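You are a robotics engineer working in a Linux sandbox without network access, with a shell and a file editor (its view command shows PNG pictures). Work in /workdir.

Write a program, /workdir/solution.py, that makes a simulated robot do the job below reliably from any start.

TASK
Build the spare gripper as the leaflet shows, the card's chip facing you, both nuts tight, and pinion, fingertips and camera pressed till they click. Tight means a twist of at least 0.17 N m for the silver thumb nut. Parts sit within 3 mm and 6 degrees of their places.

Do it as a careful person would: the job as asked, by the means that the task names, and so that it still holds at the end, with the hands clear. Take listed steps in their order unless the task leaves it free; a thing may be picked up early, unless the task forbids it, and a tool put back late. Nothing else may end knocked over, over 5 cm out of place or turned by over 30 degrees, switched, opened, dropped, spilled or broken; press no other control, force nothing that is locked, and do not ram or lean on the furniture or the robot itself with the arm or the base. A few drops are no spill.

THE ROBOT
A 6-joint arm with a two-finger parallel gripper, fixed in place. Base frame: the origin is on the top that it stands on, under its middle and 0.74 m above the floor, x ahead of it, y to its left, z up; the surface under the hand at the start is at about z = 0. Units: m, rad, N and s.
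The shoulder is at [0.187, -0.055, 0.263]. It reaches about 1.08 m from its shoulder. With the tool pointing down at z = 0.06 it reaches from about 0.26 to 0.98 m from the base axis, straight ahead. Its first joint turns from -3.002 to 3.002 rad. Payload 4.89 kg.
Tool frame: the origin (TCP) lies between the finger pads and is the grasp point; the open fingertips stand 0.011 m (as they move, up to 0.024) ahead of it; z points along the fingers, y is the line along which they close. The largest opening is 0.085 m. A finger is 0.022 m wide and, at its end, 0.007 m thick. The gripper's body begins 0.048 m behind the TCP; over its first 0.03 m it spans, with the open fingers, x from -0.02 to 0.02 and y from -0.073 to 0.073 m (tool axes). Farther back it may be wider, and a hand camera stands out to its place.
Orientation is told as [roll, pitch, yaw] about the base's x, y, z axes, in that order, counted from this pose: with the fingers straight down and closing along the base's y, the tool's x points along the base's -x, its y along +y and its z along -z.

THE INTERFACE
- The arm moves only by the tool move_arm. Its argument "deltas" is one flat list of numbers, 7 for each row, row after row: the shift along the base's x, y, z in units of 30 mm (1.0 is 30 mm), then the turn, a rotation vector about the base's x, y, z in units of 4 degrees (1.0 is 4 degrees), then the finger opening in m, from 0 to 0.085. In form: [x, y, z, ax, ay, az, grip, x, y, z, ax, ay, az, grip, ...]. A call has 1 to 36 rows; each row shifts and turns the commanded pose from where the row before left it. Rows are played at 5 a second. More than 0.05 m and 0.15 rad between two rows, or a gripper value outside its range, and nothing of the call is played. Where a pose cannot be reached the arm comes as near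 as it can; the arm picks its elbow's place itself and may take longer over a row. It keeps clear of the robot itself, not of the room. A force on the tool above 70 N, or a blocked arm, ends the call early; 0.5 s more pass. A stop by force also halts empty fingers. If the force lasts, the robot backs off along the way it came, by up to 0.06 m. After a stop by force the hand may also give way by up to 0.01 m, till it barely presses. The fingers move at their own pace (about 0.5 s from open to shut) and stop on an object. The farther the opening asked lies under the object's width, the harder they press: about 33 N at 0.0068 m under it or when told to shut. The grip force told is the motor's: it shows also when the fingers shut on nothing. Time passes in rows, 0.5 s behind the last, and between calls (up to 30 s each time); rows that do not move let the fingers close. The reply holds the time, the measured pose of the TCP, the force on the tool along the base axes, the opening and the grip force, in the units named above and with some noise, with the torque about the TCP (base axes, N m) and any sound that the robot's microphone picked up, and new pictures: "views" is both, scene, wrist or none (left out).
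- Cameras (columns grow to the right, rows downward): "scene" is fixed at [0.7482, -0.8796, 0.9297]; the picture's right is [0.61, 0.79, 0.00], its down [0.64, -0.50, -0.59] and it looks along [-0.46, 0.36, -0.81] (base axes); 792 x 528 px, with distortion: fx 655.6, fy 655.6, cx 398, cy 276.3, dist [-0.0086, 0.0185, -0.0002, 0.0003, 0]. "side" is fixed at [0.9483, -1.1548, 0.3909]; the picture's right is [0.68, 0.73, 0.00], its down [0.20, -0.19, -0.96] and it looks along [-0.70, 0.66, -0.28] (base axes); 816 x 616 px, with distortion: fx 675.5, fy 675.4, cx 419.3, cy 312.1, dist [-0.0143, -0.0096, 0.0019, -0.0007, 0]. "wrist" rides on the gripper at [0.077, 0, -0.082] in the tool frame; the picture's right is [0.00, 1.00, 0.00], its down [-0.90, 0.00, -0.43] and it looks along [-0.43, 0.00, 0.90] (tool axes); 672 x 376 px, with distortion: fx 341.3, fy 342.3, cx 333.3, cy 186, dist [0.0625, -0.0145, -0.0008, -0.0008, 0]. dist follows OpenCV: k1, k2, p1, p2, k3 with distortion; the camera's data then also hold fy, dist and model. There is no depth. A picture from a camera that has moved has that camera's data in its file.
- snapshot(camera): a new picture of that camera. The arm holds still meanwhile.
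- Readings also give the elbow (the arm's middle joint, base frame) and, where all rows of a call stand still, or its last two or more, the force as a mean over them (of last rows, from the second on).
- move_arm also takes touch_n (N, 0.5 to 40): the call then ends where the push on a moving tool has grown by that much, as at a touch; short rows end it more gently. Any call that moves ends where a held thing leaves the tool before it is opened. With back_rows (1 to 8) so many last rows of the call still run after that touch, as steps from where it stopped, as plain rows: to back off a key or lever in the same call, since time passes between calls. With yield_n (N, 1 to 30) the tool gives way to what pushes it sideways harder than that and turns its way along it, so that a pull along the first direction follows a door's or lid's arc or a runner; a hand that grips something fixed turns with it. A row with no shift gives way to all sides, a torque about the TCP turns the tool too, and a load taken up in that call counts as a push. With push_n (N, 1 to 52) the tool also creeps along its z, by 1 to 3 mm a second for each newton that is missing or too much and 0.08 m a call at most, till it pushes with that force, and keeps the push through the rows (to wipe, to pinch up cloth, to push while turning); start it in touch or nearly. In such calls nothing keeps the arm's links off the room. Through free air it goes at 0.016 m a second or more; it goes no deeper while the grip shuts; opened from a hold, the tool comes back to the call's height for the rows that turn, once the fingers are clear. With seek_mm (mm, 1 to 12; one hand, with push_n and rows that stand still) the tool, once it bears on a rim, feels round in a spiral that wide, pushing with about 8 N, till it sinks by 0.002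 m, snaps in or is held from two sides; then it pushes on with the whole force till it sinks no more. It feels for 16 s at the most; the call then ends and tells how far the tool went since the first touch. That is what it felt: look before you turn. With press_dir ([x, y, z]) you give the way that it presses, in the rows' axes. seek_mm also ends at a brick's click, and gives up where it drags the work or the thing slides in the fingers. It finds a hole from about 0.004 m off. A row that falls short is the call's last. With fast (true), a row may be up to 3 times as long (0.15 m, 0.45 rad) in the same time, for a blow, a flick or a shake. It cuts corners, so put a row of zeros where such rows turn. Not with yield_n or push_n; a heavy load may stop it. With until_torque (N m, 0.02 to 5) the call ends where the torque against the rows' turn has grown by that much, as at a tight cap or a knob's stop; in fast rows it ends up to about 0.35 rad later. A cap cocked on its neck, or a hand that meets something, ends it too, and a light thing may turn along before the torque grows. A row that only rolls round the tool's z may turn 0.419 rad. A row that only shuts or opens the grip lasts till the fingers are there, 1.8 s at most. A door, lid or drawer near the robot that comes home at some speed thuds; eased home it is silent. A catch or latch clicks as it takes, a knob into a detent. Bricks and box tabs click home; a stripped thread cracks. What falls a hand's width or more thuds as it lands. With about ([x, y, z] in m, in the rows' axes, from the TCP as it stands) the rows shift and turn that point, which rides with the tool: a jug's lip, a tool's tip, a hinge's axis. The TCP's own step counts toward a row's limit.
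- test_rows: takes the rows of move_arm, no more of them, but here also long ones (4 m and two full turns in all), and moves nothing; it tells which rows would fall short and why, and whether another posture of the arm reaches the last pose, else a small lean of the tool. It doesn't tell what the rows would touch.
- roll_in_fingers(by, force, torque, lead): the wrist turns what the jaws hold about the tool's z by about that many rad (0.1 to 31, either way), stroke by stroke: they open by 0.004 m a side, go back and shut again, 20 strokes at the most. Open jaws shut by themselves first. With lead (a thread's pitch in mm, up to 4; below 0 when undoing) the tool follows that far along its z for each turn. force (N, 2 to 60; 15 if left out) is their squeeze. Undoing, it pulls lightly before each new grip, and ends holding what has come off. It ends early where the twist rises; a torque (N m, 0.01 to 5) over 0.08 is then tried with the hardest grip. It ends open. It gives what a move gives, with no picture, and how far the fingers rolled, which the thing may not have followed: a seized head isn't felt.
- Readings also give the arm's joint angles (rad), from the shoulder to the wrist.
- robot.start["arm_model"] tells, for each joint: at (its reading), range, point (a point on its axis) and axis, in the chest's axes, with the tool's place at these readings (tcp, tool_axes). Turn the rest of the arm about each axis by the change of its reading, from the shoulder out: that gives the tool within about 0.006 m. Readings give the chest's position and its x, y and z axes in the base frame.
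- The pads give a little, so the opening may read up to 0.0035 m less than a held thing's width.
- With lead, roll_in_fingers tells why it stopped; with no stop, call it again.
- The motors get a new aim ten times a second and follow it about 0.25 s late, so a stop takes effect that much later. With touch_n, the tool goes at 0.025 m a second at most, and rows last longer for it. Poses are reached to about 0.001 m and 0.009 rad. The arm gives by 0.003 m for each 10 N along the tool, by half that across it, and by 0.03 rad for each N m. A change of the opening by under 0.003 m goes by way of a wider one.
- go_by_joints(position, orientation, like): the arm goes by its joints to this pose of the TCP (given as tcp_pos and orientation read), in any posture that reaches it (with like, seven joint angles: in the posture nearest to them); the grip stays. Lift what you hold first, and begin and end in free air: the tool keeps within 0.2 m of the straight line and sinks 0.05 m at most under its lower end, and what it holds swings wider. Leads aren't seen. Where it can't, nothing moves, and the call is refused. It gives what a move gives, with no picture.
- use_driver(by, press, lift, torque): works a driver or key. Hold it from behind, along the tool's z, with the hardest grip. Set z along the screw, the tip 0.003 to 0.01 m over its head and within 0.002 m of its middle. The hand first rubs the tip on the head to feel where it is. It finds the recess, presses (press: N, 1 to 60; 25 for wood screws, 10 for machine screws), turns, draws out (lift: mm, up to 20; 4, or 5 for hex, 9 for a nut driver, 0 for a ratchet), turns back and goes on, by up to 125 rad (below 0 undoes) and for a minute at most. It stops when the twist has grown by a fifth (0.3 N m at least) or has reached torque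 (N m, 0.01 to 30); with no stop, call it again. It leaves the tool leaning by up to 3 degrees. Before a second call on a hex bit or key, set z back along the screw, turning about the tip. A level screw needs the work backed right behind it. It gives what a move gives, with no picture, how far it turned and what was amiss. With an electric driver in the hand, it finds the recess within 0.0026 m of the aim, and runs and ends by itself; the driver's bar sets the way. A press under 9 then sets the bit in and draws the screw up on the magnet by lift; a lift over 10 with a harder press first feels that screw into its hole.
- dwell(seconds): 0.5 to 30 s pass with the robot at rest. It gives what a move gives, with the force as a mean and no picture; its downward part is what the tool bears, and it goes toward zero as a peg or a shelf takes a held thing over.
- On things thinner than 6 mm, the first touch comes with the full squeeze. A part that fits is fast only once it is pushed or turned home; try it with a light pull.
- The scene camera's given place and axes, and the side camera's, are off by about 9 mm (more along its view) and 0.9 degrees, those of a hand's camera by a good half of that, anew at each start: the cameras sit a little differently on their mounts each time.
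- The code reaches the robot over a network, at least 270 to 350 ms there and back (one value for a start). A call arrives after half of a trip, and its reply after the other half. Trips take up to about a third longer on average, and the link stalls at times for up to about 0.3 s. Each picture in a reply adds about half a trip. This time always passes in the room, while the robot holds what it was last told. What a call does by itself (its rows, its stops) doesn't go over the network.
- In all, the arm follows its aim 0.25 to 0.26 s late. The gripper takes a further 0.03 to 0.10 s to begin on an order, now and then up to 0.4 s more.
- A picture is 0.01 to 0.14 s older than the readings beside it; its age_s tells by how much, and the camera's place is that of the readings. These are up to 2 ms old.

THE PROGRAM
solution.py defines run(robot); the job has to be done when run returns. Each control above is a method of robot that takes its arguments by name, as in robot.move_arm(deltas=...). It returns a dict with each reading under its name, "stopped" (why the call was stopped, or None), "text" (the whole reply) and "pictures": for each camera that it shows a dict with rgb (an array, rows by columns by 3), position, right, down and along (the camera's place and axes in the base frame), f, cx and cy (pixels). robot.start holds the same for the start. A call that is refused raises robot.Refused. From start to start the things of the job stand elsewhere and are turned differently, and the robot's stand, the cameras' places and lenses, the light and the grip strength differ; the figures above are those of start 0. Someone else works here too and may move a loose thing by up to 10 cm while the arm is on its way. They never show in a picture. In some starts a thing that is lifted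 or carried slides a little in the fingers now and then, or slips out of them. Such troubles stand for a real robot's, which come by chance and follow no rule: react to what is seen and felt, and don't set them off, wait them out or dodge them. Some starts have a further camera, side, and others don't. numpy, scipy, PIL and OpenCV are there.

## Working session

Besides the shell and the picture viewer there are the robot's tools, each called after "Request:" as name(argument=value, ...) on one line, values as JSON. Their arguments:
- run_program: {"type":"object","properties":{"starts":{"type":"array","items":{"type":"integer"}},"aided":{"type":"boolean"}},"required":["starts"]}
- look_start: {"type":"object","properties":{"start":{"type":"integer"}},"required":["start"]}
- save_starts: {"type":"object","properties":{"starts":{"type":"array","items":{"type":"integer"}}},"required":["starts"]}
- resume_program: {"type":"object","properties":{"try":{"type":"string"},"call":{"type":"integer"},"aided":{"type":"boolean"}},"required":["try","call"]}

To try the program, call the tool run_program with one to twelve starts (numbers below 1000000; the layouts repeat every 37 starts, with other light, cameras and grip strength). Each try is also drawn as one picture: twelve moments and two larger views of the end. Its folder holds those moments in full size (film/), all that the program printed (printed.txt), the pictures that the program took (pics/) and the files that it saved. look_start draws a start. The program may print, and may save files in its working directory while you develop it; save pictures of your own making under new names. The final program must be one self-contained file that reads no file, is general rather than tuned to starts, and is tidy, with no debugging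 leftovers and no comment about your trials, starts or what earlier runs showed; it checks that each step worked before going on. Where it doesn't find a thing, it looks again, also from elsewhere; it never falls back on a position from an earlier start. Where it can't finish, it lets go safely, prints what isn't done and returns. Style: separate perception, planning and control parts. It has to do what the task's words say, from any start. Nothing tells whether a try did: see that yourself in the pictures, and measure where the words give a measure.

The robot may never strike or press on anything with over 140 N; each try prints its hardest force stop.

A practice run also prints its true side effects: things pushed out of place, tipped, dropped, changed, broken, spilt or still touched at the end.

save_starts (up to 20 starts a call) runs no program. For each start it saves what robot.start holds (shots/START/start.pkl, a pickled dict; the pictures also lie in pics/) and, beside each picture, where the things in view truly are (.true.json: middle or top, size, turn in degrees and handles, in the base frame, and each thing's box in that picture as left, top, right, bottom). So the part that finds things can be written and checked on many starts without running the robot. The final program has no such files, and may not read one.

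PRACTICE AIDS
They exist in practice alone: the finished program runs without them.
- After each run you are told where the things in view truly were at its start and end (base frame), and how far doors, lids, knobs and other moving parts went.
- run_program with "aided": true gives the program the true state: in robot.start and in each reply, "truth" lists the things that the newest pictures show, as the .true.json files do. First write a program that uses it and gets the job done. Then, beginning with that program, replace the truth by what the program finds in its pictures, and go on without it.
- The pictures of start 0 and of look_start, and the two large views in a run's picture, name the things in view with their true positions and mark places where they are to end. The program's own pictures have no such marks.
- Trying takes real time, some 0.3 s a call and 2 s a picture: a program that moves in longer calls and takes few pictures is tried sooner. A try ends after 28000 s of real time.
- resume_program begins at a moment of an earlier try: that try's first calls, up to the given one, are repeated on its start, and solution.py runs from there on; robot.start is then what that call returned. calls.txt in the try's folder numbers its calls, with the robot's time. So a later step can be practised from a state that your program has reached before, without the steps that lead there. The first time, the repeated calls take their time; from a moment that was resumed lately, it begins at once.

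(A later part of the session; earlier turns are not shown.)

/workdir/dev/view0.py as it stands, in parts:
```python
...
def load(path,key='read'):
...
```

```bash
cd /workdir && python3 - <<'E'
import cv2, json, numpy as np
names=['044','048','050','053','055','059']
ims=[]
for n in names:
    im=cv2.imread(f'runs/037_start88/pics/{n}_wrist.png')
    j=json.load(open(f'runs/037_start88/pics/{n}_wrist.json'))
    print(n,{k:(np.round(v,3).tolist() if isinstance(v,list) else v) for k,v in j.items() if k in('position','along','time','age_s','right')})
    cv2.putText(im,n,(5,20),0,0.7,(0,255,255),2)
    ims.append(im)
cv2.imwrite('tmp/v88.png',np.vstack([np.hstack(ims[i:i+2]) for i in (0,2,4)]))
E
ls runs/037_start88/film; cat src/60_arm.py
```

```text
044 {'position': [0.231, -0.29, 0.34], 'right': [-0.003, 1.0, 0.002], 'along': [-0.002, 0.002, -1.0], 'age_s': 0.023}
048 {'position': [0.443, -0.587, 0.205], 'right': [0.965, 0.262, -0.001], 'along': [0.111, -0.415, -0.903], 'age_s': 0.027}
050 {'position': [0.443, -0.587, 0.153], 'right': [0.965, 0.262, -0.001], 'along': [0.112, -0.415, -0.903], 'age_s': 0.025}
053 {'position': [0.443, -0.587, 0.12], 'right': [0.965, 0.262, -0.001], 'along': [0.112, -0.415, -0.903], 'age_s': 0.054}
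055 {'position': [0.443, -0.588, 0.154], 'right': [0.965, 0.262, -0.001], 'along': [0.111, -0.415, -0.903], 'age_s': 0.029}
059 {'position': [0.462, -0.663, 0.305], 'right': [-0.003, 1.0, 0.002], 'along': [0.005, 0.002, -1.0], 'age_s': 0.045}
00_0s.png
01_19s.png
02_32s.png
03_55s.png
04_78s.png
05_96s.png
06_121s.png
07_146s.png
08_189s.png
09_227s.png
10_264s.png
11_313s.png
# ======================================================================================
# Control: the arm
# ======================================================================================

OVERRUN = 0.04  # about how far the hand goes on after a part has left it
GIVE = np.array([0.15, 0.15, 0.3]) * MM  # how far each newton bends the downward tool aside


class Trouble(Exception):
    """The job can't be finished."""


class Hindered(Exception):
    """A move didn't get through, or a grip didn't take; it may be tried anew."""


class Lost(Exception):
    """A part is no longer where it was known to be; it should be near this place."""

    def __init__(self, place):
        super().__init__("a part has gone astray")
        self.place = np.array(place)


class Arm:
    """Moves the arm by rows, and keeps track of the pose that those rows have commanded."""

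    def __init__(self, robot, world):
        self.robot, self.world = robot, world
        self.reply = robot.start
        self.model = ArmModel(robot.start)
        self.aim = self.tool
        self.doubt = 1.0
        self.asked_opening = WIDE_OPEN
        self.held = None  # the grip on the part in the hand
        self.wary = False  # a move has been stopped, so loads are carried high
        self.fastened = False  # a nut was felt to get tight, or a catch heard to take and not to come loose

    @property
    def tool(self):
        turn = Rotation.from_euler("xyz", self.reply["orientation"]).as_rotvec()
        return pose(self.reply["tcp_pos"], turn) @ FINGERS_DOWN

    @property
    def opening(self):
        return self.reply["opening"]

    @property
    def force(self):
        return np.array(self.reply.get("mean force", self.reply["force"]))

    @property
    def stop(self):
        """Why the last call ended early, if it did."""
        return self.reply["stopped"] or ("a pose was out of reach" if "out of reach" in self.reply["text"] else "")

    @property
    def part(self):
        return self.held.part_at(self.tool)

    def carried(self, tool):
        """The hand, and what it holds, at a pose."""
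        if self.held:
            return hand_at(tool, self.held.width) + [self.held.part_at(tool)]
        return hand_at(tool, self.asked_opening)

    def _call(self, control, **arguments):
        try:
            self.reply = control(**arguments)
        except self.robot.Refused as refusal:
            raise Hindered(refusal) from None
        trace_reply(self.reply)  # DEV
        for line in self.reply["text"].splitlines():
            for sound in re.findall("snap|pop", line) if line.startswith("heard") else ():
                self.fastened = sound == "snap"

    def _deltas(self, poses):
        rows = [[*(end[:3, 3] - start[:3, 3]) / 0.03, *turn_between(start, end) / (4 * DEG), self.asked_opening]
                for start, end in zip([self.aim] + poses, poses)]
        return [float(number) for row in rows for number in row]

    def _track(self):
        """Brings the aim toward what the readings tell of it; they lie about half a millimetre apart."""
        load = self.force if norm(self.force) > 2.5 else np.zeros(3)
        error = self.tool[:3, 3] - GIVE * load - self.aim[:3, 3]
        gain = 1.0 if norm(error) > 3 * MM else self.doubt / (self.doubt + 1)
        self.doubt = min(1.0, self.doubt * (1 - gain) + 0.15) if gain < 1 else 1.0
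        self.aim = shifted(self.aim, gain * error)
        if norm(turn_between(self.aim, self.tool)) > 0.015:
            self.aim[:3, :3] = self.tool[:3, :3]

    def play(self, poses, still=0, picture=False, **options):
        """Runs through the poses, then stands for some rows. True if nothing stopped the arm."""
        start, poses = self.tool, list(poses)
        poses += [poses[-1] if poses else self.aim] * (still + picture)
        while poses:
            batch, poses = poses[:36], poses[36:]
            views = "wrist" if picture and not poses else "none"
            self._call(self.robot.move_arm, deltas=self._deltas(batch), views=views, **options)
            self.aim = batch[-1]
            if self.stop or "push_n" in options:
                self.doubt = 1e3
                break
        self._track()
        if self.held and (self.opening < 0.3 * self.held.width or "left the tool" in self.stop):
            back = start[:3, 3] - self.tool[:3, 3]
            place, self.held = self.part.middle + min(norm(back), OVERRUN) * unit(back), None
            raise Lost(place)
        return not self.stop

    @property
    def stride(self):
        return 0.025 if self.held else 0.04

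    def move(self, target, **options):
        return self.play(course([self.aim, target], 5 * MM if "touch_n" in options else self.stride), **options)

    def above(self, tool):
        """The pose over this one at which the hand is clear: with a load just so, else over everything."""
        if self.held and not self.wary:
            return overhead(tool, self.carried(tool), CARRY_LEVEL, self.world.things)
        return overhead(tool, self.carried(tool), self.world.ceiling, self.world.scenery)

    def rise(self, **options):
        if not self.move(self.above(self.aim), **options):
            raise Hindered(self.stop)

    def can_travel(self, target):
        """Asks the robot whether it could travel to the pose, and rise again a little nearer to its base."""
        across = crossing(self.model, self.world, self.aim, target, self.above)
        down = [blend(across[-1], target, share) for share in np.linspace(0, 1, 9)]
        inward = -5 * MM * unit(target[:3, 3] * (1, 1, 0))
        poses = across[::1 + len(across) // 16] + down + [shifted(tool, inward) for tool in down[::-1]]
        try:
            return "fall short" not in self.robot.test_rows(deltas=self._deltas(poses))["text"]
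        except self.robot.Refused:
            return False

    def travel(self, target, opening=None, **options):
        """Up, across and down to the target; empty fingers take the given opening once they are clear."""
        if opening is not None and self.above(self.aim)[2, 3] > self.aim[2, 3] + 0.01:
            self.rise()
        self.asked_opening = self.asked_opening if opening is None else opening
        across = crossing(self.model, self.world, self.aim, target, self.above)
        poses = [step for stops in ([self.aim, across[0]], across, [across[-1], target])
                 for step in course(stops, self.stride, softly=abs(stops[-1] - target).max() < 0.01)]
        if not self.play(poses, **options):
            raise Hindered(self.stop)

    def settle(self, target, point=(0, 0, 0), within=0.35 * MM):
        """Small moves till a point that rides with the tool is where the target would have it."""
        for _ in range(4):
            error = apply(target, point) - apply(self.tool, point)
            if norm(error[:2]) < within and abs(error[2]) < 0.7 * MM:
                break
            if not self.play([shifted(self.aim, 0.75 * error)], touch_n=6):
                break

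    def set_opening(self, opening, **options):
        self.asked_opening = float(np.clip(opening, 0.0, WIDE_OPEN))
        self.play([], still=3, **options)

    def let_go(self, gap):
        self.held = None
        self.set_opening(self.opening + 2 * gap)

    def lower(self, way, force):
        """Goes slowly down till it touches. True if it did."""
        return not self.play([raised(self.aim, -drop) for drop in np.arange(2 * MM, way + MM, 2 * MM)], touch_n=force)

    def push(self, force, poses=(), **options):
        """Pushes downward, standing or on its way through the poses. Returns how far the tool sank."""
        before = self.tool[2, 3]
        self.play(poses, still=5, push_n=force, press_dir=[0.0, 0.0, -1.0], **options)
        return before - self.tool[2, 3]

    def ease(self):
        """Takes the load off the tool without moving what it holds."""
        self.play([], still=3)
        for _ in range(4):
            if norm(self.force) < 1.8:
                break
            self.play([shifted(self.aim, 0.9 * GIVE * self.force)], still=3)

    def screw(self, angle, torque, pitch_mm):
        """Turns what lies between the fingers along its thread, at most till the twist rises to the torque."""
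        self._call(self.robot.roll_in_fingers, by=angle, force=15, torque=torque, lead=pitch_mm)
        self.asked_opening = min(WIDE_OPEN, self.opening)
        self.doubt = 1e3
        self._track()
        self.fastened = angle > 0 and "rose to the torque" in self.stop

    def picture(self):
        """The wrist camera's picture of this moment."""
        if "wrist" not in (self.reply.get("pictures") or {}):
            self.play([], picture=True)
        return self.reply["pictures"]["wrist"]
```

View /workdir/tmp/v88.png

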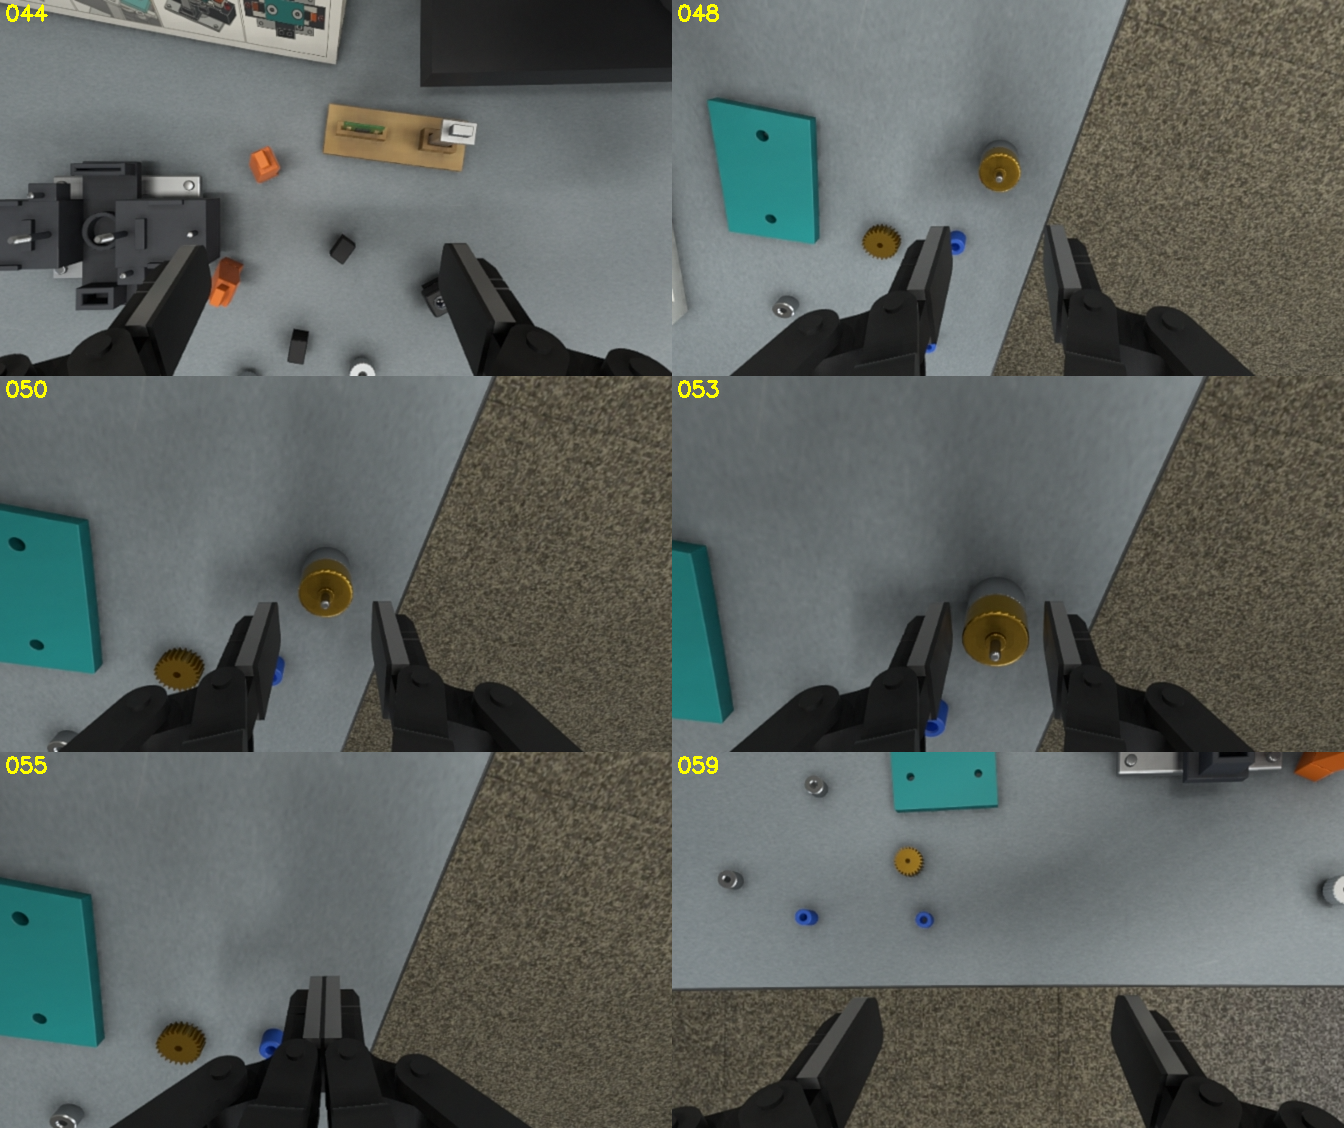

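Request:
run_program(starts=[119,121,123,126,129,133])

```text
start 119: the program ran to its end; ended at 1516 s after 461 calls; force stops 0; side effects: none; picture: runs/038_start119/film.png
truly, at the start (base frame, m): gear motor middle [0.395, -0.614, 0.019], turned 110.0 degrees; teal cover plate middle [0.334, -0.733, 0.004], turned 84.0 degrees; blue spacer middle [0.448, -0.668, 0.006], turned 52.0 degrees; steel roller middle [0.29, -0.873, 0.005], turned 98.0 degrees; red end stop middle [0.345, -0.247, 0.007], turned 57.0 degrees; toothed rack middle [0.243, -0.734, 0.016], turned 95.0 degrees; orange finger middle [0.335, -0.379, 0.037], turned 83.0 degrees; blue spacer middle [0.385, -0.893, 0.006], turned 70.0 degrees; steel roller middle [0.313, -0.828, 0.005], turned 85.0 degrees; red end stop middle [0.313, -0.104, 0.007], turned 84.0 degrees; toothed rack middle [0.147, -0.757, 0.016], turned 99.0 degrees; orange finger middle [0.238, -0.378, 0.037], turned 54.0 degrees; green circuit card middle [0.178, -0.292, 0.031], turned 81.0 degrees; camera bracket middle [0.188, -0.218, 0.045], turned 81.0 degrees; brass pinion middle [0.304, -0.645, 0.005], turned 96.0 degrees; rubber fingertip middle [0.378, -0.338, 0.012], turned 81.0 degrees
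truly, at the end (base frame, m): gear motor middle [0.27, -0.49, 0.053], turned 110.0 degrees; teal cover plate middle [0.27, -0.49, 0.078], turned 90.0 degrees; blue spacer middle [0.27, -0.52, 0.068], turned 36.0 degrees; steel roller middle [0.238, -0.525, 0.067], turned 145.0 degrees; red end stop middle [0.27, -0.577, 0.069], turned 26.0 degrees; toothed rack middle [0.276, -0.5, 0.078], turned 90.0 degrees; orange finger middle [0.27, -0.552, 0.114], turned 90.0 degrees; blue spacer middle [0.27, -0.46, 0.068], turned 54.0 degrees; steel roller middle [0.302, -0.455, 0.067], turned 117.0 degrees; red end stop middle [0.27, -0.403, 0.069], turned 54.0 degrees; toothed rack middle [0.264, -0.481, 0.078], turned -90.0 degrees; orange finger middle [0.269, -0.429, 0.114], turned -90.0 degrees; green circuit card middle [0.217, -0.49, 0.057], turned 90.0 degrees; camera bracket middle [0.326, -0.49, 0.07], turned 90.0 degrees; brass pinion middle [0.27, -0.49, 0.068], turned 112.0 degrees; rubber fingertip middle [0.27, -0.545, 0.149], turned 90.0 degrees
The gripper is built.

start 121: the program ran to its end; ended at 1638 s after 510 calls; force stops 0; side effects: none; picture: runs/038_start121/film.png
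truly, at the start (base frame, m): gear motor middle [0.355, -0.536, 0.019], turned 84.0 degrees; teal cover plate middle [0.352, -0.661, 0.004], turned 106.0 degrees; blue spacer middle [0.354, -0.832, 0.006], turned 82.0 degrees; steel roller middle [0.329, -0.767, 0.005], turned 114.0 degrees; red end stop middle [0.281, -0.254, 0.007], turned 109.0 degrees; toothed rack middle [0.259, -0.652, 0.016], turned 79.0 degrees; orange finger middle [0.31, -0.372, 0.037], turned 77.0 degrees; blue spacer middle [0.346, -0.869, 0.006], turned 58.0 degrees; steel roller middle [0.217, -0.771, 0.005], turned 70.0 degrees; red end stop middle [0.43, -0.109, 0.007], turned 95.0 degrees; toothed rack middle [0.165, -0.623, 0.016], turned 108.0 degrees; orange finger middle [0.294, -0.306, 0.037], turned 118.0 degrees; green circuit card middle [0.17, -0.33, 0.031], turned 103.0 degrees; camera bracket middle [0.152, -0.257, 0.045], turned 103.0 degrees; brass pinion middle [0.437, -0.673, 0.005], turned 95.0 degrees; rubber fingertip middle [0.452, -0.449, 0.012], turned 84.0 degrees
truly, at the end (base frame, m): gear motor middle [0.27, -0.49, 0.053], turned 53.0 degrees; teal cover plate middle [0.269, -0.489, 0.078], turned 89.0 degrees; blue spacer middle [0.269, -0.52, 0.068], turned 68.0 degrees; steel roller middle [0.301, -0.455, 0.067], turned 146.0 degrees; red end stop middle [0.269, -0.577, 0.069], turned 95.0 degrees; toothed rack middle [0.275, -0.499, 0.078], turned 90.0 degrees; orange finger middle [0.27, -0.429, 0.114], turned -90.0 degrees; blue spacer middle [0.269, -0.46, 0.068], turned -160.0 degrees; steel roller middle [0.237, -0.525, 0.067], turned 116.0 degrees; red end stop middle [0.269, -0.403, 0.069], turned 66.0 degrees; toothed rack middle [0.264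, -0.481, 0.078], turned -91.0 degrees; orange finger middle [0.269, -0.551, 0.114], turned 90.0 degrees; green circuit card middle [0.217, -0.49, 0.057], turned 90.0 degrees; camera bracket middle [0.326, -0.49, 0.07], turned 90.0 degrees; brass pinion middle [0.27, -0.49, 0.068], turned 96.0 degrees; rubber fingertip middle [0.27, -0.436, 0.149], turned 90.0 degrees
The gripper is built.

start 123: the program ran to its end; ended at 1721 s after 548 calls; force stops 0; side effects: none; picture: runs/038_start123/film.png
truly, at the start (base frame, m): gear motor middle [0.4, -0.636, 0.019], turned 73.0 degrees; teal cover plate middle [0.329, -0.73, 0.004], turned 96.0 degrees; blue spacer middle [0.332, -0.811, 0.006], turned 67.0 degrees; steel roller middle [0.297, -0.862, 0.005], turned 121.0 degrees; red end stop middle [0.417, -0.272, 0.007], turned 91.0 degrees; toothed rack middle [0.249, -0.767, 0.016], turned 94.0 degrees; orange finger middle [0.248, -0.305, 0.037], turned 65.0 degrees; blue spacer middle [0.441, -0.714, 0.006], turned 83.0 degrees; steel roller middle [0.465, -0.752, 0.005], turned 113.0 degrees; red end stop middle [0.421, -0.156, 0.007], turned 67.0 degrees; toothed rack middle [0.156, -0.692, 0.016], turned 111.0 degrees; orange finger middle [0.239, -0.248, 0.037], turned 90.0 degrees; green circuit card middle [0.179, -0.36, 0.031], turned 67.0 degrees; camera bracket middle [0.21, -0.292, 0.045], turned 67.0 degrees; brass pinion middle [0.456, -0.623, 0.005], turned 110.0 degrees; rubber fingertip middle [0.302, -0.289, 0.012], turned 125.0 degrees
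truly, at the end (base frame, m): gear motor middle [0.27, -0.49, 0.053], turned 70.0 degrees; teal cover plate middle [0.269, -0.49, 0.078], turned 90.0 degrees; blue spacer middle [0.27, -0.46, 0.068], turned 52.0 degrees; steel roller middle [0.302, -0.455, 0.067], turned 166.0 degrees; red end stop middle [0.27, -0.403, 0.069], turned 76.0 degrees; toothed rack middle [0.264, -0.481, 0.078], turned -90.0 degrees; orange finger middle [0.271, -0.429, 0.114], turned -90.0 degrees; blue spacer middle [0.27, -0.519, 0.068], turned 68.0 degrees; steel roller middle [0.238, -0.525, 0.067], turned 144.0 degrees; red end stop middle [0.27, -0.577, 0.069], turned 16.0 degrees; toothed rack middle [0.275, -0.501, 0.078], turned 90.0 degrees; orange finger middle [0.269, -0.553, 0.114], turned 90.0 degrees; green circuit card middle [0.217, -0.49, 0.057], turned 90.0 degrees; camera bracket middle [0.326, -0.49, 0.07], turned 90.0 degrees; brass pinion middle [0.27, -0.49, 0.068], turned 93.0 degrees; rubber fingertip middle [0.269, -0.546, 0.149], turned -90.0 degrees
The gripper is built.

start 126: the program ran to its end; ended at 1676 s after 527 calls; force stops 0; side effects: none; picture: runs/038_start126/film.png
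truly, at the start (base frame, m): gear motor middle [0.384, -0.619, 0.019], turned 89.0 degrees; teal cover plate middle [0.319, -0.69, 0.004], turned 97.0 degrees; blue spacer middle [0.33, -0.859, 0.006], turned 52.0 degrees; steel roller middle [0.293, -0.867, 0.005], turned 53.0 degrees; red end stop middle [0.441, -0.185, 0.007], turned 71.0 degrees; toothed rack middle [0.237, -0.73, 0.016], turned 85.0 degrees; orange finger middle [0.265, -0.373, 0.037], turned 125.0 degrees; blue spacer middle [0.29, -0.779, 0.006], turned 113.0 degrees; steel roller middle [0.252, -0.865, 0.005], turned 83.0 degrees; red end stop middle [0.325, -0.09, 0.007], turned 108.0 degrees; toothed rack middle [0.167, -0.678, 0.016], turned 99.0 degrees; orange finger middle [0.259, -0.294, 0.037], turned 78.0 degrees; green circuit card middle [0.196, -0.268, 0.031], turned 109.0 degrees; camera bracket middle [0.171, -0.197, 0.045], turned 109.0 degrees; brass pinion middle [0.449, -0.635, 0.005], turned 79.0 degrees; rubber fingertip middle [0.45, -0.397, 0.012], turned 75.0 degrees
truly, at the end (base frame, m): gear motor middle [0.27, -0.49, 0.053], turned 75.0 degrees; teal cover plate middle [0.27, -0.49, 0.078], turned 90.0 degrees; blue spacer middle [0.27, -0.46, 0.068], turned -9.0 degrees; steel roller middle [0.238, -0.525, 0.067], turned 55.0 degrees; red end stop middle [0.27, -0.577, 0.069], turned 25.0 degrees; toothed rack middle [0.276, -0.5, 0.078], turned 90.0 degrees; orange finger middle [0.27, -0.427, 0.114], turned -90.0 degrees; blue spacer middle [0.27, -0.52, 0.068], turned 112.0 degrees; steel roller middle [0.302, -0.455, 0.067], turned 128.0 degrees; red end stop middle [0.27, -0.403, 0.069], turned 78.0 degrees; toothed rack middle [0.264, -0.48, 0.078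], turned -90.0 degrees; orange finger middle [0.271, -0.552, 0.114], turned 90.0 degrees; green circuit card middle [0.217, -0.49, 0.057], turned 90.0 degrees; camera bracket middle [0.326, -0.49, 0.07], turned 90.0 degrees; brass pinion middle [0.27, -0.49, 0.068], turned 81.0 degrees; rubber fingertip middle [0.271, -0.545, 0.149], turned 90.0 degrees
The gripper is built.

start 129: the program ran to its end; ended at 1616 s after 511 calls; force stops 0; side effects: none; picture: runs/038_start129/film.png
truly, at the start (base frame, m): gear motor middle [0.46, -0.674, 0.019], turned 67.0 degrees; teal cover plate middle [0.338, -0.736, 0.004], turned 111.0 degrees; blue spacer middle [0.408, -0.686, 0.006], turned 116.0 degrees; steel roller middle [0.351, -0.848, 0.005], turned 85.0 degrees; red end stop middle [0.477, -0.286, 0.007], turned 122.0 degrees; toothed rack middle [0.244, -0.759, 0.016], turned 95.0 degrees; orange finger middle [0.275, -0.319, 0.037], turned 51.0 degrees; blue spacer middle [0.407, -0.817, 0.006], turned 54.0 degrees; steel roller middle [0.461, -0.887, 0.005], turned 122.0 degrees; red end stop middle [0.352, -0.161, 0.007], turned 119.0 degrees; toothed rack middle [0.159, -0.724, 0.016], turned 73.0 degrees; orange finger middle [0.274, -0.252, 0.037], turned 68.0 degrees; green circuit card middle [0.169, -0.279, 0.031], turned 94.0 degrees; camera bracket middle [0.166, -0.205, 0.045], turned 94.0 degrees; brass pinion middle [0.28, -0.614, 0.005], turned 63.0 degrees; rubber fingertip middle [0.415, -0.328, 0.012], turned 98.0 degrees
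truly, at the end (base frame, m): gear motor middle [0.27, -0.49, 0.053], turned 67.0 degrees; teal cover plate middle [0.271, -0.49, 0.078], turned 90.0 degrees; blue spacer middle [0.27, -0.46, 0.068], turned 109.0 degrees; steel roller middle [0.238, -0.525, 0.067], turned 116.0 degrees; red end stop middle [0.27, -0.577, 0.069], turned 76.0 degrees; toothed rack middle [0.276, -0.5, 0.078], turned 90.0 degrees; orange finger middle [0.27, -0.428, 0.114], turned -90.0 degrees; blue spacer middle [0.27, -0.52, 0.068], turned 39.0 degrees; steel roller middle [0.302, -0.455, 0.067], turned 77.0 degrees; red end stop middle [0.27, -0.403, 0.069], turned 59.0 degrees; toothed rack middle [0.264, -0.48, 0.078], turned -90.0 degrees; orange finger middle [0.27, -0.551, 0.114], turned 90.0 degrees; green circuit card middle [0.217, -0.49, 0.057], turned 90.0 degrees; camera bracket middle [0.326, -0.49, 0.07], turned 90.0 degrees; brass pinion middle [0.27, -0.49, 0.068], turned 80.0 degrees; rubber fingertip middle [0.27, -0.435, 0.149], turned 90.0 degrees
The gripper is built.

start 133: the program ran to its end; ended at 1657 s after 492 calls; force stops 0; side effects: none; picture: runs/038_start133/film.png
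truly, at the start (base frame, m): gear motor middle [0.383, -0.52, 0.019], turned 109.0 degrees; teal cover plate middle [0.349, -0.679, 0.004], turned 83.0 degrees; blue spacer middle [0.325, -0.763, 0.006], turned 87.0 degrees; steel roller middle [0.449, -0.752, 0.005], turned 98.0 degrees; red end stop middle [0.397, -0.162, 0.007], turned 80.0 degrees; toothed rack middle [0.272, -0.753, 0.016], turned 84.0 degrees; orange finger middle [0.301, -0.315, 0.037], turned 87.0 degrees; blue spacer middle [0.429, -0.889, 0.006], turned 121.0 degrees; steel roller middle [0.378, -0.766, 0.005], turned 89.0 degrees; red end stop middle [0.359, -0.168, 0.007], turned 86.0 degrees; toothed rack middle [0.169, -0.788, 0.016], turned 92.0 degrees; orange finger middle [0.282, -0.24, 0.037], turned 68.0 degrees; green circuit card middle [0.188, -0.282, 0.031], turned 106.0 degrees; camera bracket middle [0.17, -0.209, 0.045], turned 106.0 degrees; brass pinion middle [0.426, -0.598, 0.005], turned 72.0 degrees; rubber fingertip middle [0.278, -0.359, 0.012], turned 92.0 degrees
truly, at the end (base frame, m): gear motor middle [0.27, -0.49, 0.053], turned 94.0 degrees; teal cover plate middle [0.271, -0.491, 0.078], turned 90.0 degrees; blue spacer middle [0.27, -0.52, 0.068], turned 26.0 degrees; steel roller middle [0.302, -0.455, 0.067], turned 130.0 degrees; red end stop middle [0.27, -0.577, 0.069], turned 19.0 degrees; toothed rack middle [0.276, -0.5, 0.078], turned 90.0 degrees; orange finger middle [0.27, -0.552, 0.114], turned 90.0 degrees; blue spacer middle [0.271, -0.46, 0.068], turned 106.0 degrees; steel roller middle [0.238, -0.525, 0.067], turned 120.0 degrees; red end stop middle [0.27, -0.403, 0.069], turned 26.0 degrees; toothed rack middle [0.265, -0.48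, 0.078], turned -90.0 degrees; orange finger middle [0.271, -0.427, 0.114], turned -90.0 degrees; green circuit card middle [0.217, -0.49, 0.057], turned 90.0 degrees; camera bracket middle [0.326, -0.49, 0.07], turned 90.0 degrees; brass pinion middle [0.27, -0.49, 0.068], turned 68.0 degrees; rubber fingertip middle [0.271, -0.434, 0.149], turned 90.0 degrees
The gripper is built.
```

```bash
cd /workdir && cmp solution.py runs/038_start133/solution.py && echo same && for r in runs/037_start{91,103,112,113,116} runs/038_start*; do echo $r $(ls $r/pics/*.png | wc -l) $(ls $r/pics/*.png | tail -4 | xargs -n1 basename) rolls $(grep -c roll_in $r/calls.txt); done
```

```text
same
runs/037_start91 168 573_wrist.png 576_wrist.png 579_wrist.png 581_wrist.png rolls 6
runs/037_start103 169 555_wrist.png 559_wrist.png 561_wrist.png 563_wrist.png rolls 6
runs/037_start112 170 541_wrist.png 545_wrist.png 547_wrist.png 549_wrist.png rolls 6
runs/037_start113 193 633_wrist.png 640_wrist.png 642_wrist.png 644_wrist.png rolls 6
runs/037_start116 178 625_wrist.png 628_wrist.png 630_wrist.png 632_wrist.png rolls 6
runs/038_start119 160 511_wrist.png 514_wrist.png 516_wrist.png 518_wrist.png rolls 6
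runs/038_start121 167 560_wrist.png 563_wrist.png 565_wrist.png 567_wrist.png rolls 6
runs/038_start123 180 599_wrist.png 602_wrist.png 605_wrist.png 607_wrist.png rolls 6
runs/038_start126 173 580_wrist.png 583_wrist.png 585_wrist.png 587_wrist.png rolls 6
runs/038_start129 166 563_wrist.png 566_wrist.png 568_wrist.png 570_wrist.png rolls 6
runs/038_start133 170 542_wrist.png 545_wrist.png 548_wrist.png 550_wrist.png rolls 6
```

View /workdir/runs/038_start133/film.png

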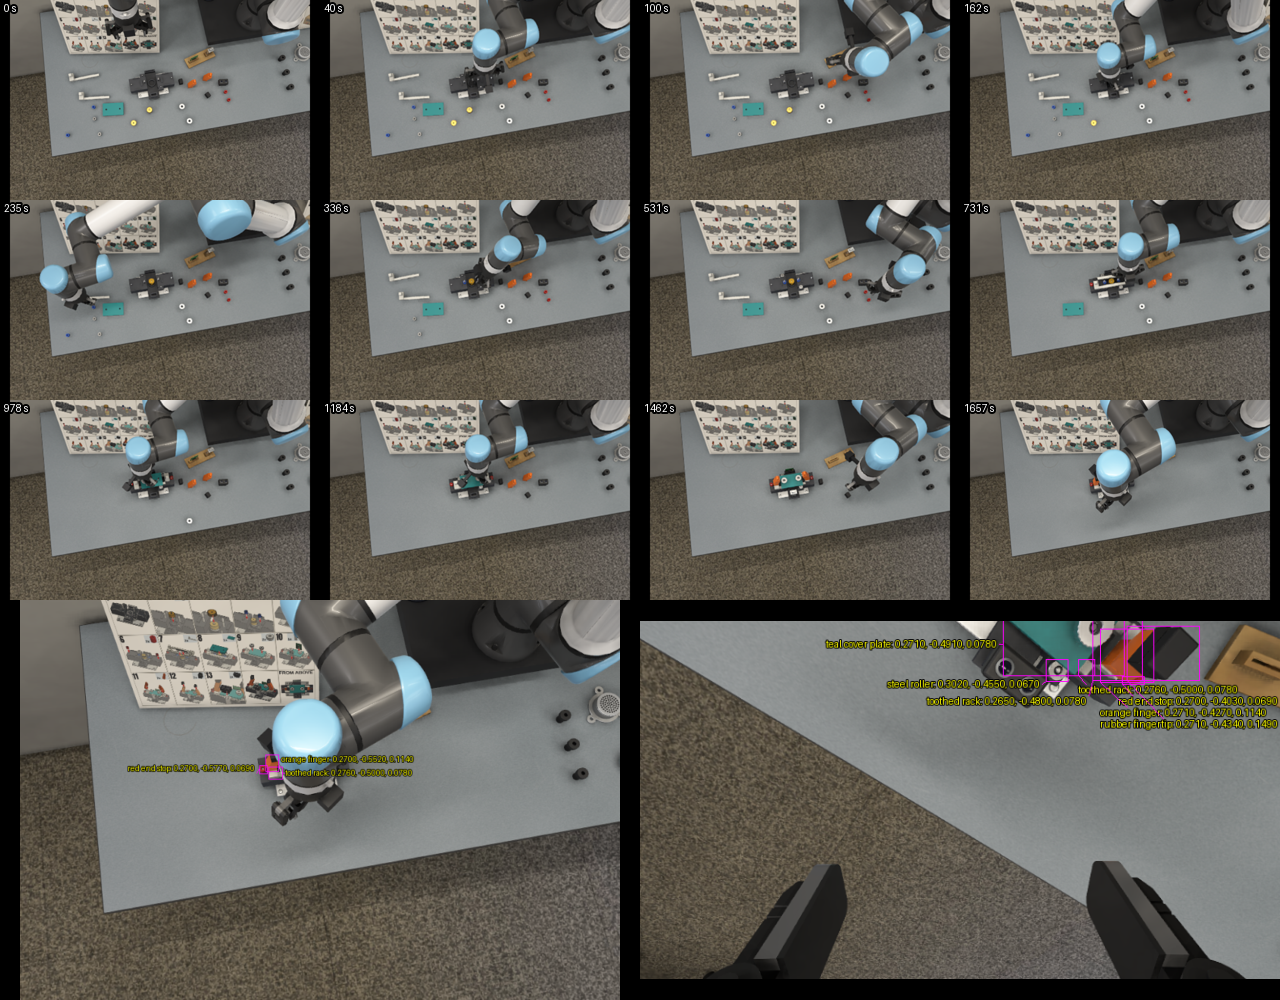

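```bash
cd /workdir && cat > dev/ends.py <<'E'
import cv2, json, glob, sys, numpy as np
def crop(path, point, half, size):
    im=cv2.imread(path); j=json.load(open(path[:-4]+'.json'))
    d=np.array(point)-j['position']; z=d@j['along']
    u,v=j['cx']+j['f']*(d@j['right'])/z, j['cy']+j['f']*(d@j['down'])/z
    s=size[0]/(2*half*j['f']/z)
    M=np.array([[s,0,size[0]/2-s*u],[0,s,size[1]/2-s*v]])
    return cv2.warpAffine(im,M,size,flags=cv2.INTER_CUBIC)
runs=sys.argv[2:]
tiles=[]
for r in runs:
    pics=sorted(glob.glob(r+'/pics/*_wrist.png'))
    t=crop(pics[-3],(0.275,-0.49,0.1),0.115,(440,330))
    cv2.putText(t,r.split('_')[-1],(4,18),0,0.6,(0,255,255),2); tiles.append(t)
while len(tiles)%3: tiles.append(np.zeros_like(tiles[0]))
cv2.imwrite(sys.argv[1],np.vstack([np.hstack(tiles[i:i+3]) for i in range(0,len(tiles),3)]))
E
python3 dev/ends.py tmp/ends.png runs/037_start{91,103,112,113,116} runs/038_start*; python3 - <<'E'
import json,glob,numpy as np
for p in sorted(glob.glob('/workdir/runs/038_start133/pics/*_wrist.json'))[-5:]:
    j=json.load(open(p)); print(p[-14:],np.round(j['position'],3),np.round(j['along'],2))
E
```

```text
535_wrist.json [ 0.327 -0.412  0.223] [ 0.   -0.43 -0.9 ]
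542_wrist.json [ 0.327 -0.412  0.271] [ 0.   -0.43 -0.9 ]
545_wrist.json [ 0.411 -0.499  0.295] [-0.58  0.04 -0.82]
548_wrist.json [ 0.232 -0.355  0.295] [ 0.16 -0.55 -0.82]
550_wrist.json [ 0.158 -0.571  0.295] [ 0.47  0.34 -0.81]
```

View /workdir/tmp/ends.png

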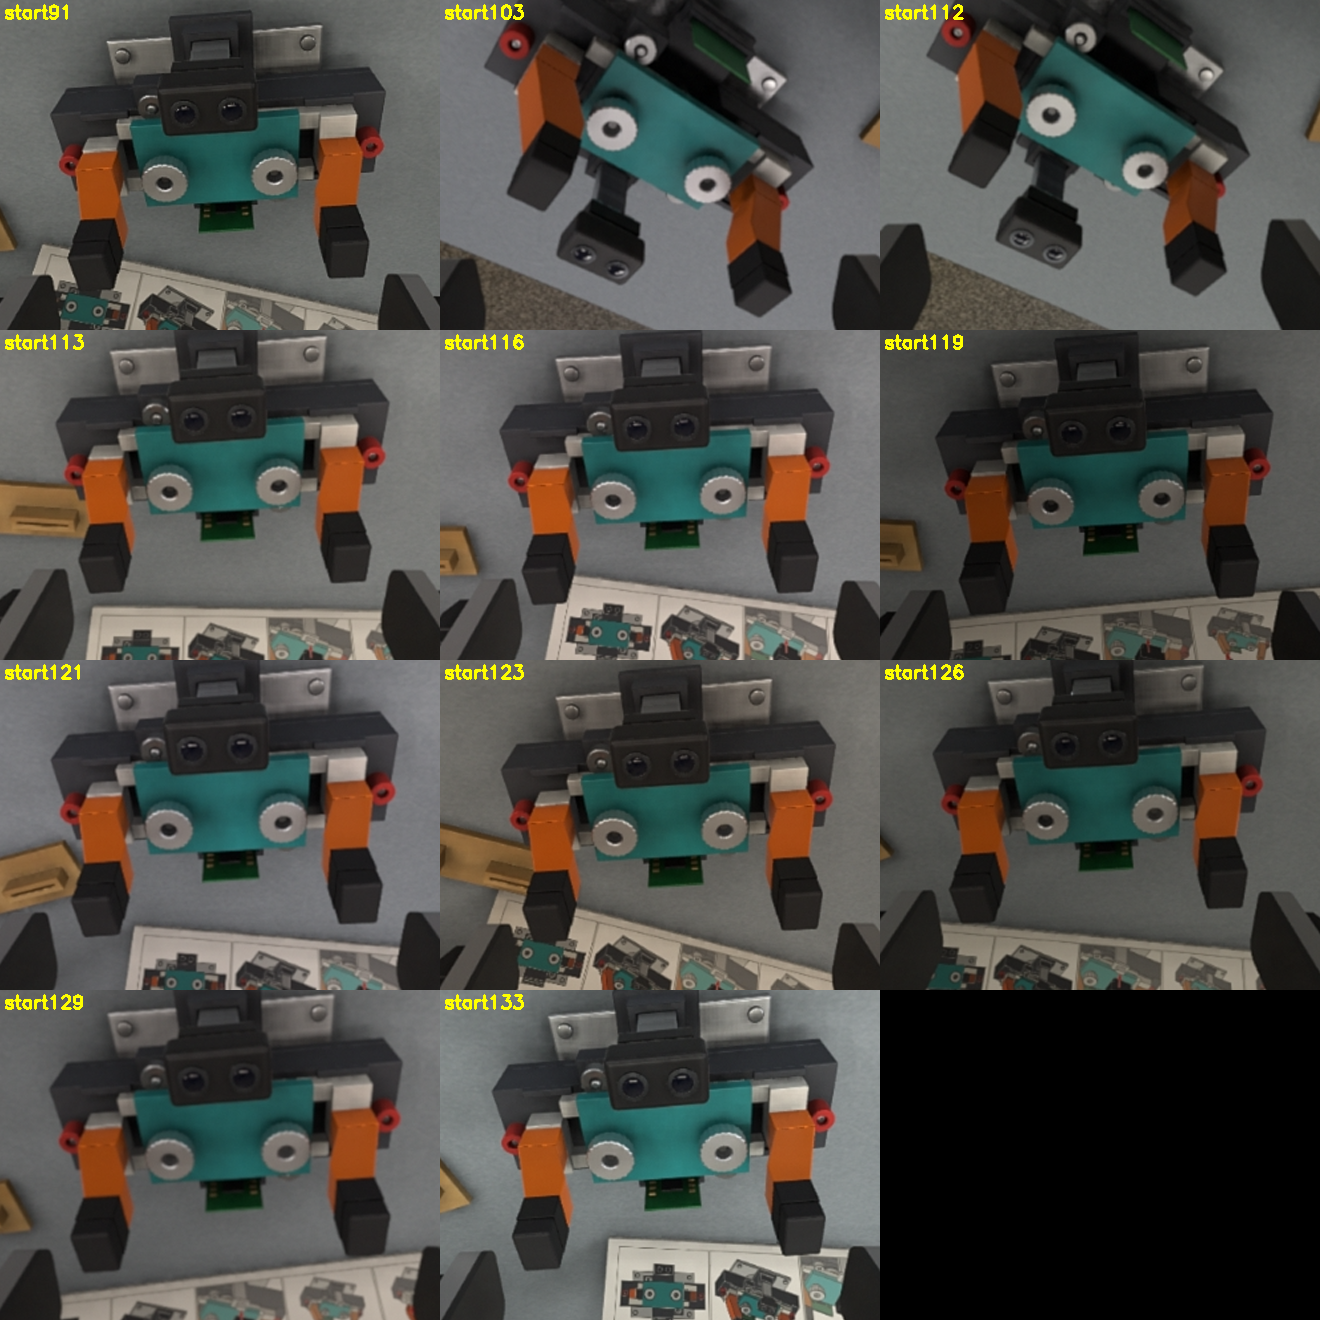

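```bash
cd /workdir && ls tmp | grep -i "leaf" ; ls pics | head; ls runs | head -20 | tr '\n' ' '; cat src/65_lookout.py
```

```text
leaf.py
003_start4 004_start0 005_start0 006_start0 007_start0 008_start0 009_start1 009_start12 009_start13 009_start2 009_start3 009_start4 009_start5 009_start8 010_start1 011_start1 012_start1 013_start0 014_start0 015_start1 # ======================================================================================
# Control: taking the wrist camera to where it can see
# ======================================================================================

LOOSE = {COVER: 1, HOLDER: 1, FINGER: 2, MOTOR: 1, PINION: 1, SPACER: 2, STOP: 2, CAMERA: 1, TIP: 2, RACK: 2,
         NUT: 2, ROLLER: 2}
WORK_RADIUS = 0.5  # the kit lies this near to the housing
PLUMB = 25.5 * DEG  # with the tool leaning so, the wrist camera looks straight down
DOWNWARD = [(yaw * DEG, lean) for lean in (PLUMB, PLUMB / 2, 0) for yaw in (0, -180, -90)]
ASLANT = [(yaw * DEG, lean) for lean in (0, PLUMB / 2) for yaw in (-90, -180, 0)]
# Points in the housing's frame from over which the whole work area is seen, and others between them.
STATIONS = [(-0.08, -0.28), (0.13, -0.33), (0.13, -0.11), (0.13, 0.11), (0.13, 0.33), (-0.04, 0.2)]
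FURTHER_STATIONS = [(-0.08, 0.12), (0.03, 0.3), (0.12, 0.2), (0.16, 0), (0.1, -0.22), (0.03, -0.4), (-0.08, -0.15)]


class Lookout:
    """Takes pictures from fitting places, and tells the world what they show."""

    def __init__(self, arm, world, start):
        self.arm, self.world = arm, world
        scene = View(start["pictures"]["scene"])
        self.bench_middle = scene.points_at(scene.centre, 0.0)[0]
        self.mount = inverse(arm.tool) @ View(start["pictures"]["wrist"]).told
        self.correction = np.eye(4)
        self.first_views = []  # of the bare housing

    @property
    def work_area(self):
        return Zone(self.world.housing.middle, WORK_RADIUS)

    def look(self):
        picture = self.arm.picture()
        return View(picture, hand_at(self.arm.tool, self.arm.opening)[:1], self.correction)

    def look_in_hand(self):
        """The present view, in the tool's frame."""
        view = View(self.arm.picture(), hand_at(np.eye(4), self.arm.opening)[:1])
        view.camera = self.mount @ self.correction
        return view

    def look_at_load(self):
        """Three views in the tool's frame, a little apart and clear of the work."""
        high, views = raised(self.arm.above(self.arm.aim), 0.01), []
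        self.arm.move(high)
        for aside in (-5 * MM, 5 * MM, 0.0):
            self.arm.move(high @ pose((aside, aside, 0)), picture=True)
            views.append(self.look_in_hand())
        return views

    def look_at(self, target, distance, angles):
        """A list of one view of a point, with the first of the yaws and leans that the arm can take; or of none."""
        for tool in viewpoints(self.arm.model, self.mount, np.array(target), distance, angles, self.world.things):
            if self.arm.can_travel(tool):
                self.arm.travel(tool, WIDE_OPEN, picture=True)
                return [self.look()]
        return []

    def look_round(self, target, distance=0.19, leans=(-15 * DEG, 0, 15 * DEG)):
        """Views of a point from three sides, the side that is nearest for the wrist first."""
        sides = np.array([30, -80, -190]) * DEG + np.arctan2(target[1], target[0]) + 67 * DEG
        backward = self.arm.model.spin(self.arm.aim, tool_pose(self.arm.aim[:3, 3], sides[1])) > 0
        return [view for side in (sides[::-1] if backward else sides) for view in self.look_at(
            target, distance, [(side + off * DEG, lean) for lean in leans for off in (0, -25, 25)])]

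    def look_over(self, stations, angles):
        return [view for x, y in stations
                for view in self.look_at(apply(self.world.housing.frame, (x, y, 0)), 0.34, angles)]

    def calibrate(self, housing, views, reaches):
        """Fits the housing, and with it how the wrist camera really sits on its mount."""
        housing = fit(housing, views, self.world.loose, camera_freedom=CAMERA_PLAY, reaches=reaches)
        self.correction = inverse(views[0].told) @ views[0].camera
        return housing

    def find_housing(self):
        """Finds the housing, and returns views from all round it."""
        for shift in ((0, 0), (0, 0.25), (0, -0.25), (0.2, 0), (-0.15, 0), (0.1, 0.1), (0.1, -0.1)):
            views = self.look_at(self.bench_middle + (*shift, 0), 0.48, DOWNWARD)
            found = detect(HOUSING, views, [], Zone(self.bench_middle, 1.0), least=0.3)
            if not found:
                continue
            housing = self.calibrate(found[0], views, (6, 4, 3, 2))
            for yaw, aside in ((0, -0.07), (0, 0.07), (-60, 0), (-120, 0), (-180, 0.05), (-240, 0)):
                views += self.look_at(apply(housing.frame, (0, aside, 0.055)), 0.215, [(yaw * DEG, 0)])
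                housing = self.calibrate(housing, views, (25, 6, 3, 2))
            ways = [fit(housing.at(housing.frame @ upright(0, 0, 0, yaw)), views, reaches=(2,)) for yaw in (0, np.pi)]
            housing = self.calibrate(likeliest(ways, views), views, (3, 2, 1.5))
            trace("housing", housing.frame[:3, 3] / MM, yaw_of(housing.frame) / MM, [support(housing, [v]) for v in views])  # DEV
            if len(views) > 3 and support(housing, views) > 0.5:
                self.world.housing = housing
                return views
            self.correction = np.eye(4)
        raise Trouble("the housing was not found")

    def survey(self):
        """Finds the housing, the leaflet and the loose parts."""
        world = self.world
        near = self.first_views = self.find_housing()
        views = self.look_at(apply(world.housing.frame, (-0.17, -0.03, 0)), 0.5, DOWNWARD)
        world.leaflets = find_leaflet(views, world.housing)
        views += self.look_over(STATIONS, DOWNWARD)
        world.housing = self.calibrate(world.housing, near + views, (6, 4, 3, 2, 1.5, 1.5))
        world.leaflets = find_leaflet(views, world.housing) or world.leaflets
        if not self.find_parts(views):
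            trace("SECOND ROUND", [t.kind.name[:4] for t in world.loose])  # DEV
            views += self.look_over(FURTHER_STATIONS, ASLANT)
            self.find_parts(views)
        trace("survey", world.housing.frame[:2, 3] / MM, yaw_of(world.housing.frame) / MM, len(world.loose), [f"{t.kind.name[:4]}{support(t, views, world.things):.2f}" for t in world.loose + world.leaflets])  # DEV
        for view in near: keep("housing", view, [world.housing])  # DEV
        for view in views: keep("survey", view, world.things)  # DEV

    def find_parts(self, views):
        """Adds the parts that are still missing from the world. True if none is missing now."""
        world, complete = self.world, True
        for kind, count in LOOSE.items():
            missing = count - sum(thing.kind is kind for thing in world.loose)
            found = detect(kind, views, world.things, self.work_area, missing) if missing else []
            complete &= len(found) == missing
            world.loose += filled_holder(found[0], views, world.things) if found and kind is HOLDER else found
        return complete

    def search(self, kind, place):
        """Looks for a part that is not among the known ones, near a place first, and adds it to the world."""
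        if not (kind in SLOTS and self.find_in_holder(kind)) and not any(map(self.examine, self.clues(kind, place))):
            raise Trouble(f"the {kind.name} was not found")

    def clues(self, kind, place):
        """Yields what may be a stray part, looking from ever more places."""
        world, spot = self.world, np.array([place[0], place[1], 0.005])

        def on_bench(views, zone):
            self.review(views, Zone(zone.middle, 0.13))
            for view in views: keep("search", view, [Thing(kind, pose(zone.middle))], world.things)  # DEV
            return filter(self.is_new, detect(kind, views, world.things, zone, 2, kind.rests, least=0.4))

        def askew(views, zone):
            for view in views: keep("askew", view, [Thing(kind, pose(zone.middle))], world.things)  # DEV
            trace("  ASKEW", kind.name, zone.middle / MM)  # DEV
            return filter(self.is_new, detect_askew(kind, views, world.things, zone, 3))

        above = self.look_at(spot, 0.3, DOWNWARD)
        yield from on_bench(above, Zone(spot, 0.2))
        around = self.look_round(spot + (0, 0, 0.02), 0.24)
        yield from on_bench(around, Zone(spot, 0.2))
        yield from askew(above + around, Zone(spot, 0.13))
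        yield from on_bench(self.look_over(STATIONS, DOWNWARD), self.work_area)
        middle = world.housing.middle
        yield from askew(self.look_at(middle, 0.24, DOWNWARD) + self.look_round(middle, 0.22), Zone(middle, 0.14))
        yield from on_bench(self.look_over(FURTHER_STATIONS, ASLANT), self.work_area)

    def is_new(self, part):
        """False for a feature of the housing that looks like the part."""
        housing = self.world.housing
        return housing.distance(part.middle[None])[0] > 0.015 or support(part, self.first_views, [housing]) < 0.35

    def review(self, views, zone):
        """Takes a closer look at the loose parts in a zone that the views don't show where they were."""
        world = self.world
        for part in [thing for thing in world.loose if zone.holds(thing.middle) and thing.kind not in (HOLDER, *SLOTS)]:
            if support(fit(part, views, world.things), views, world.things, unseen=1.0) < 0.25:
                trace("  REVIEW", part.kind.name, part.middle / MM)  # DEV
                world.loose.remove(part)
                self.examine(part, 0.12)

    def find_in_holder(self, kind):
        """Adds the card or the bracket to the world if it stands in the holder, which may have been moved."""
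        world = self.world
        holder = next((thing for thing in world.loose if thing.kind is HOLDER), None)
        place = (holder or world.housing).middle
        views = self.look_round(place + (0, 0, 0.02)) if holder else []
        if holder is None or support(fit(holder, views, world.things), views, world.things) < 0.4:
            inmates = [thing for thing in world.loose if holder and thing.kind in SLOTS and overlap(thing, holder)]
            world.loose = [thing for thing in world.loose if thing is not holder and thing not in inmates]
            self.search(HOLDER, place)
            holder = world.loose[-1]
            world.loose += [in_slot(holder, inmate.kind) for inmate in inmates]
            views = self.look_round(holder.middle + (0, 0, 0.02))
        part = refit(in_slot(holder, kind), views, world.things)
        trace("  in holder", kind.name, support(part, views, world.things))  # DEV
        for view in views: keep("holder", view, [part], world.things)  # DEV
        if support(part, views, world.things) < 0.35:
            return False
        world.loose.append(part)
        return True

    def examine(self, guess, radius=0.03):
        """Adds a part to the world as close views from all round show it. False if they don't bear it out."""
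        kind, known, zone = guess.kind, self.world.things, Zone(guess.middle, radius)
        views = self.look_round(guess.middle)
        found = detect(kind, views, known, zone, 1, kind.rests, least=0.45)
        mark = support(found[0], views, known) if found else 0.0
        if mark < 0.7:
            found += [part for part in detect_askew(kind, views, known, zone)
                      if support(part, views, known) > max(0.53, mark + 0.12)]
        found = list(filter(self.is_new, found))[-1:]
        self.world.loose += [righted(part, views, known) for part in found]
        trace("  examine", kind.name, guess.middle / MM, guess.frame[2, :3], mark, [(t.middle / MM, t.frame[2, :3], support(t, views, known)) for t in found])  # DEV
        for view in views: keep("examine", view, found or [guess], known)  # DEV
        return bool(found)
```

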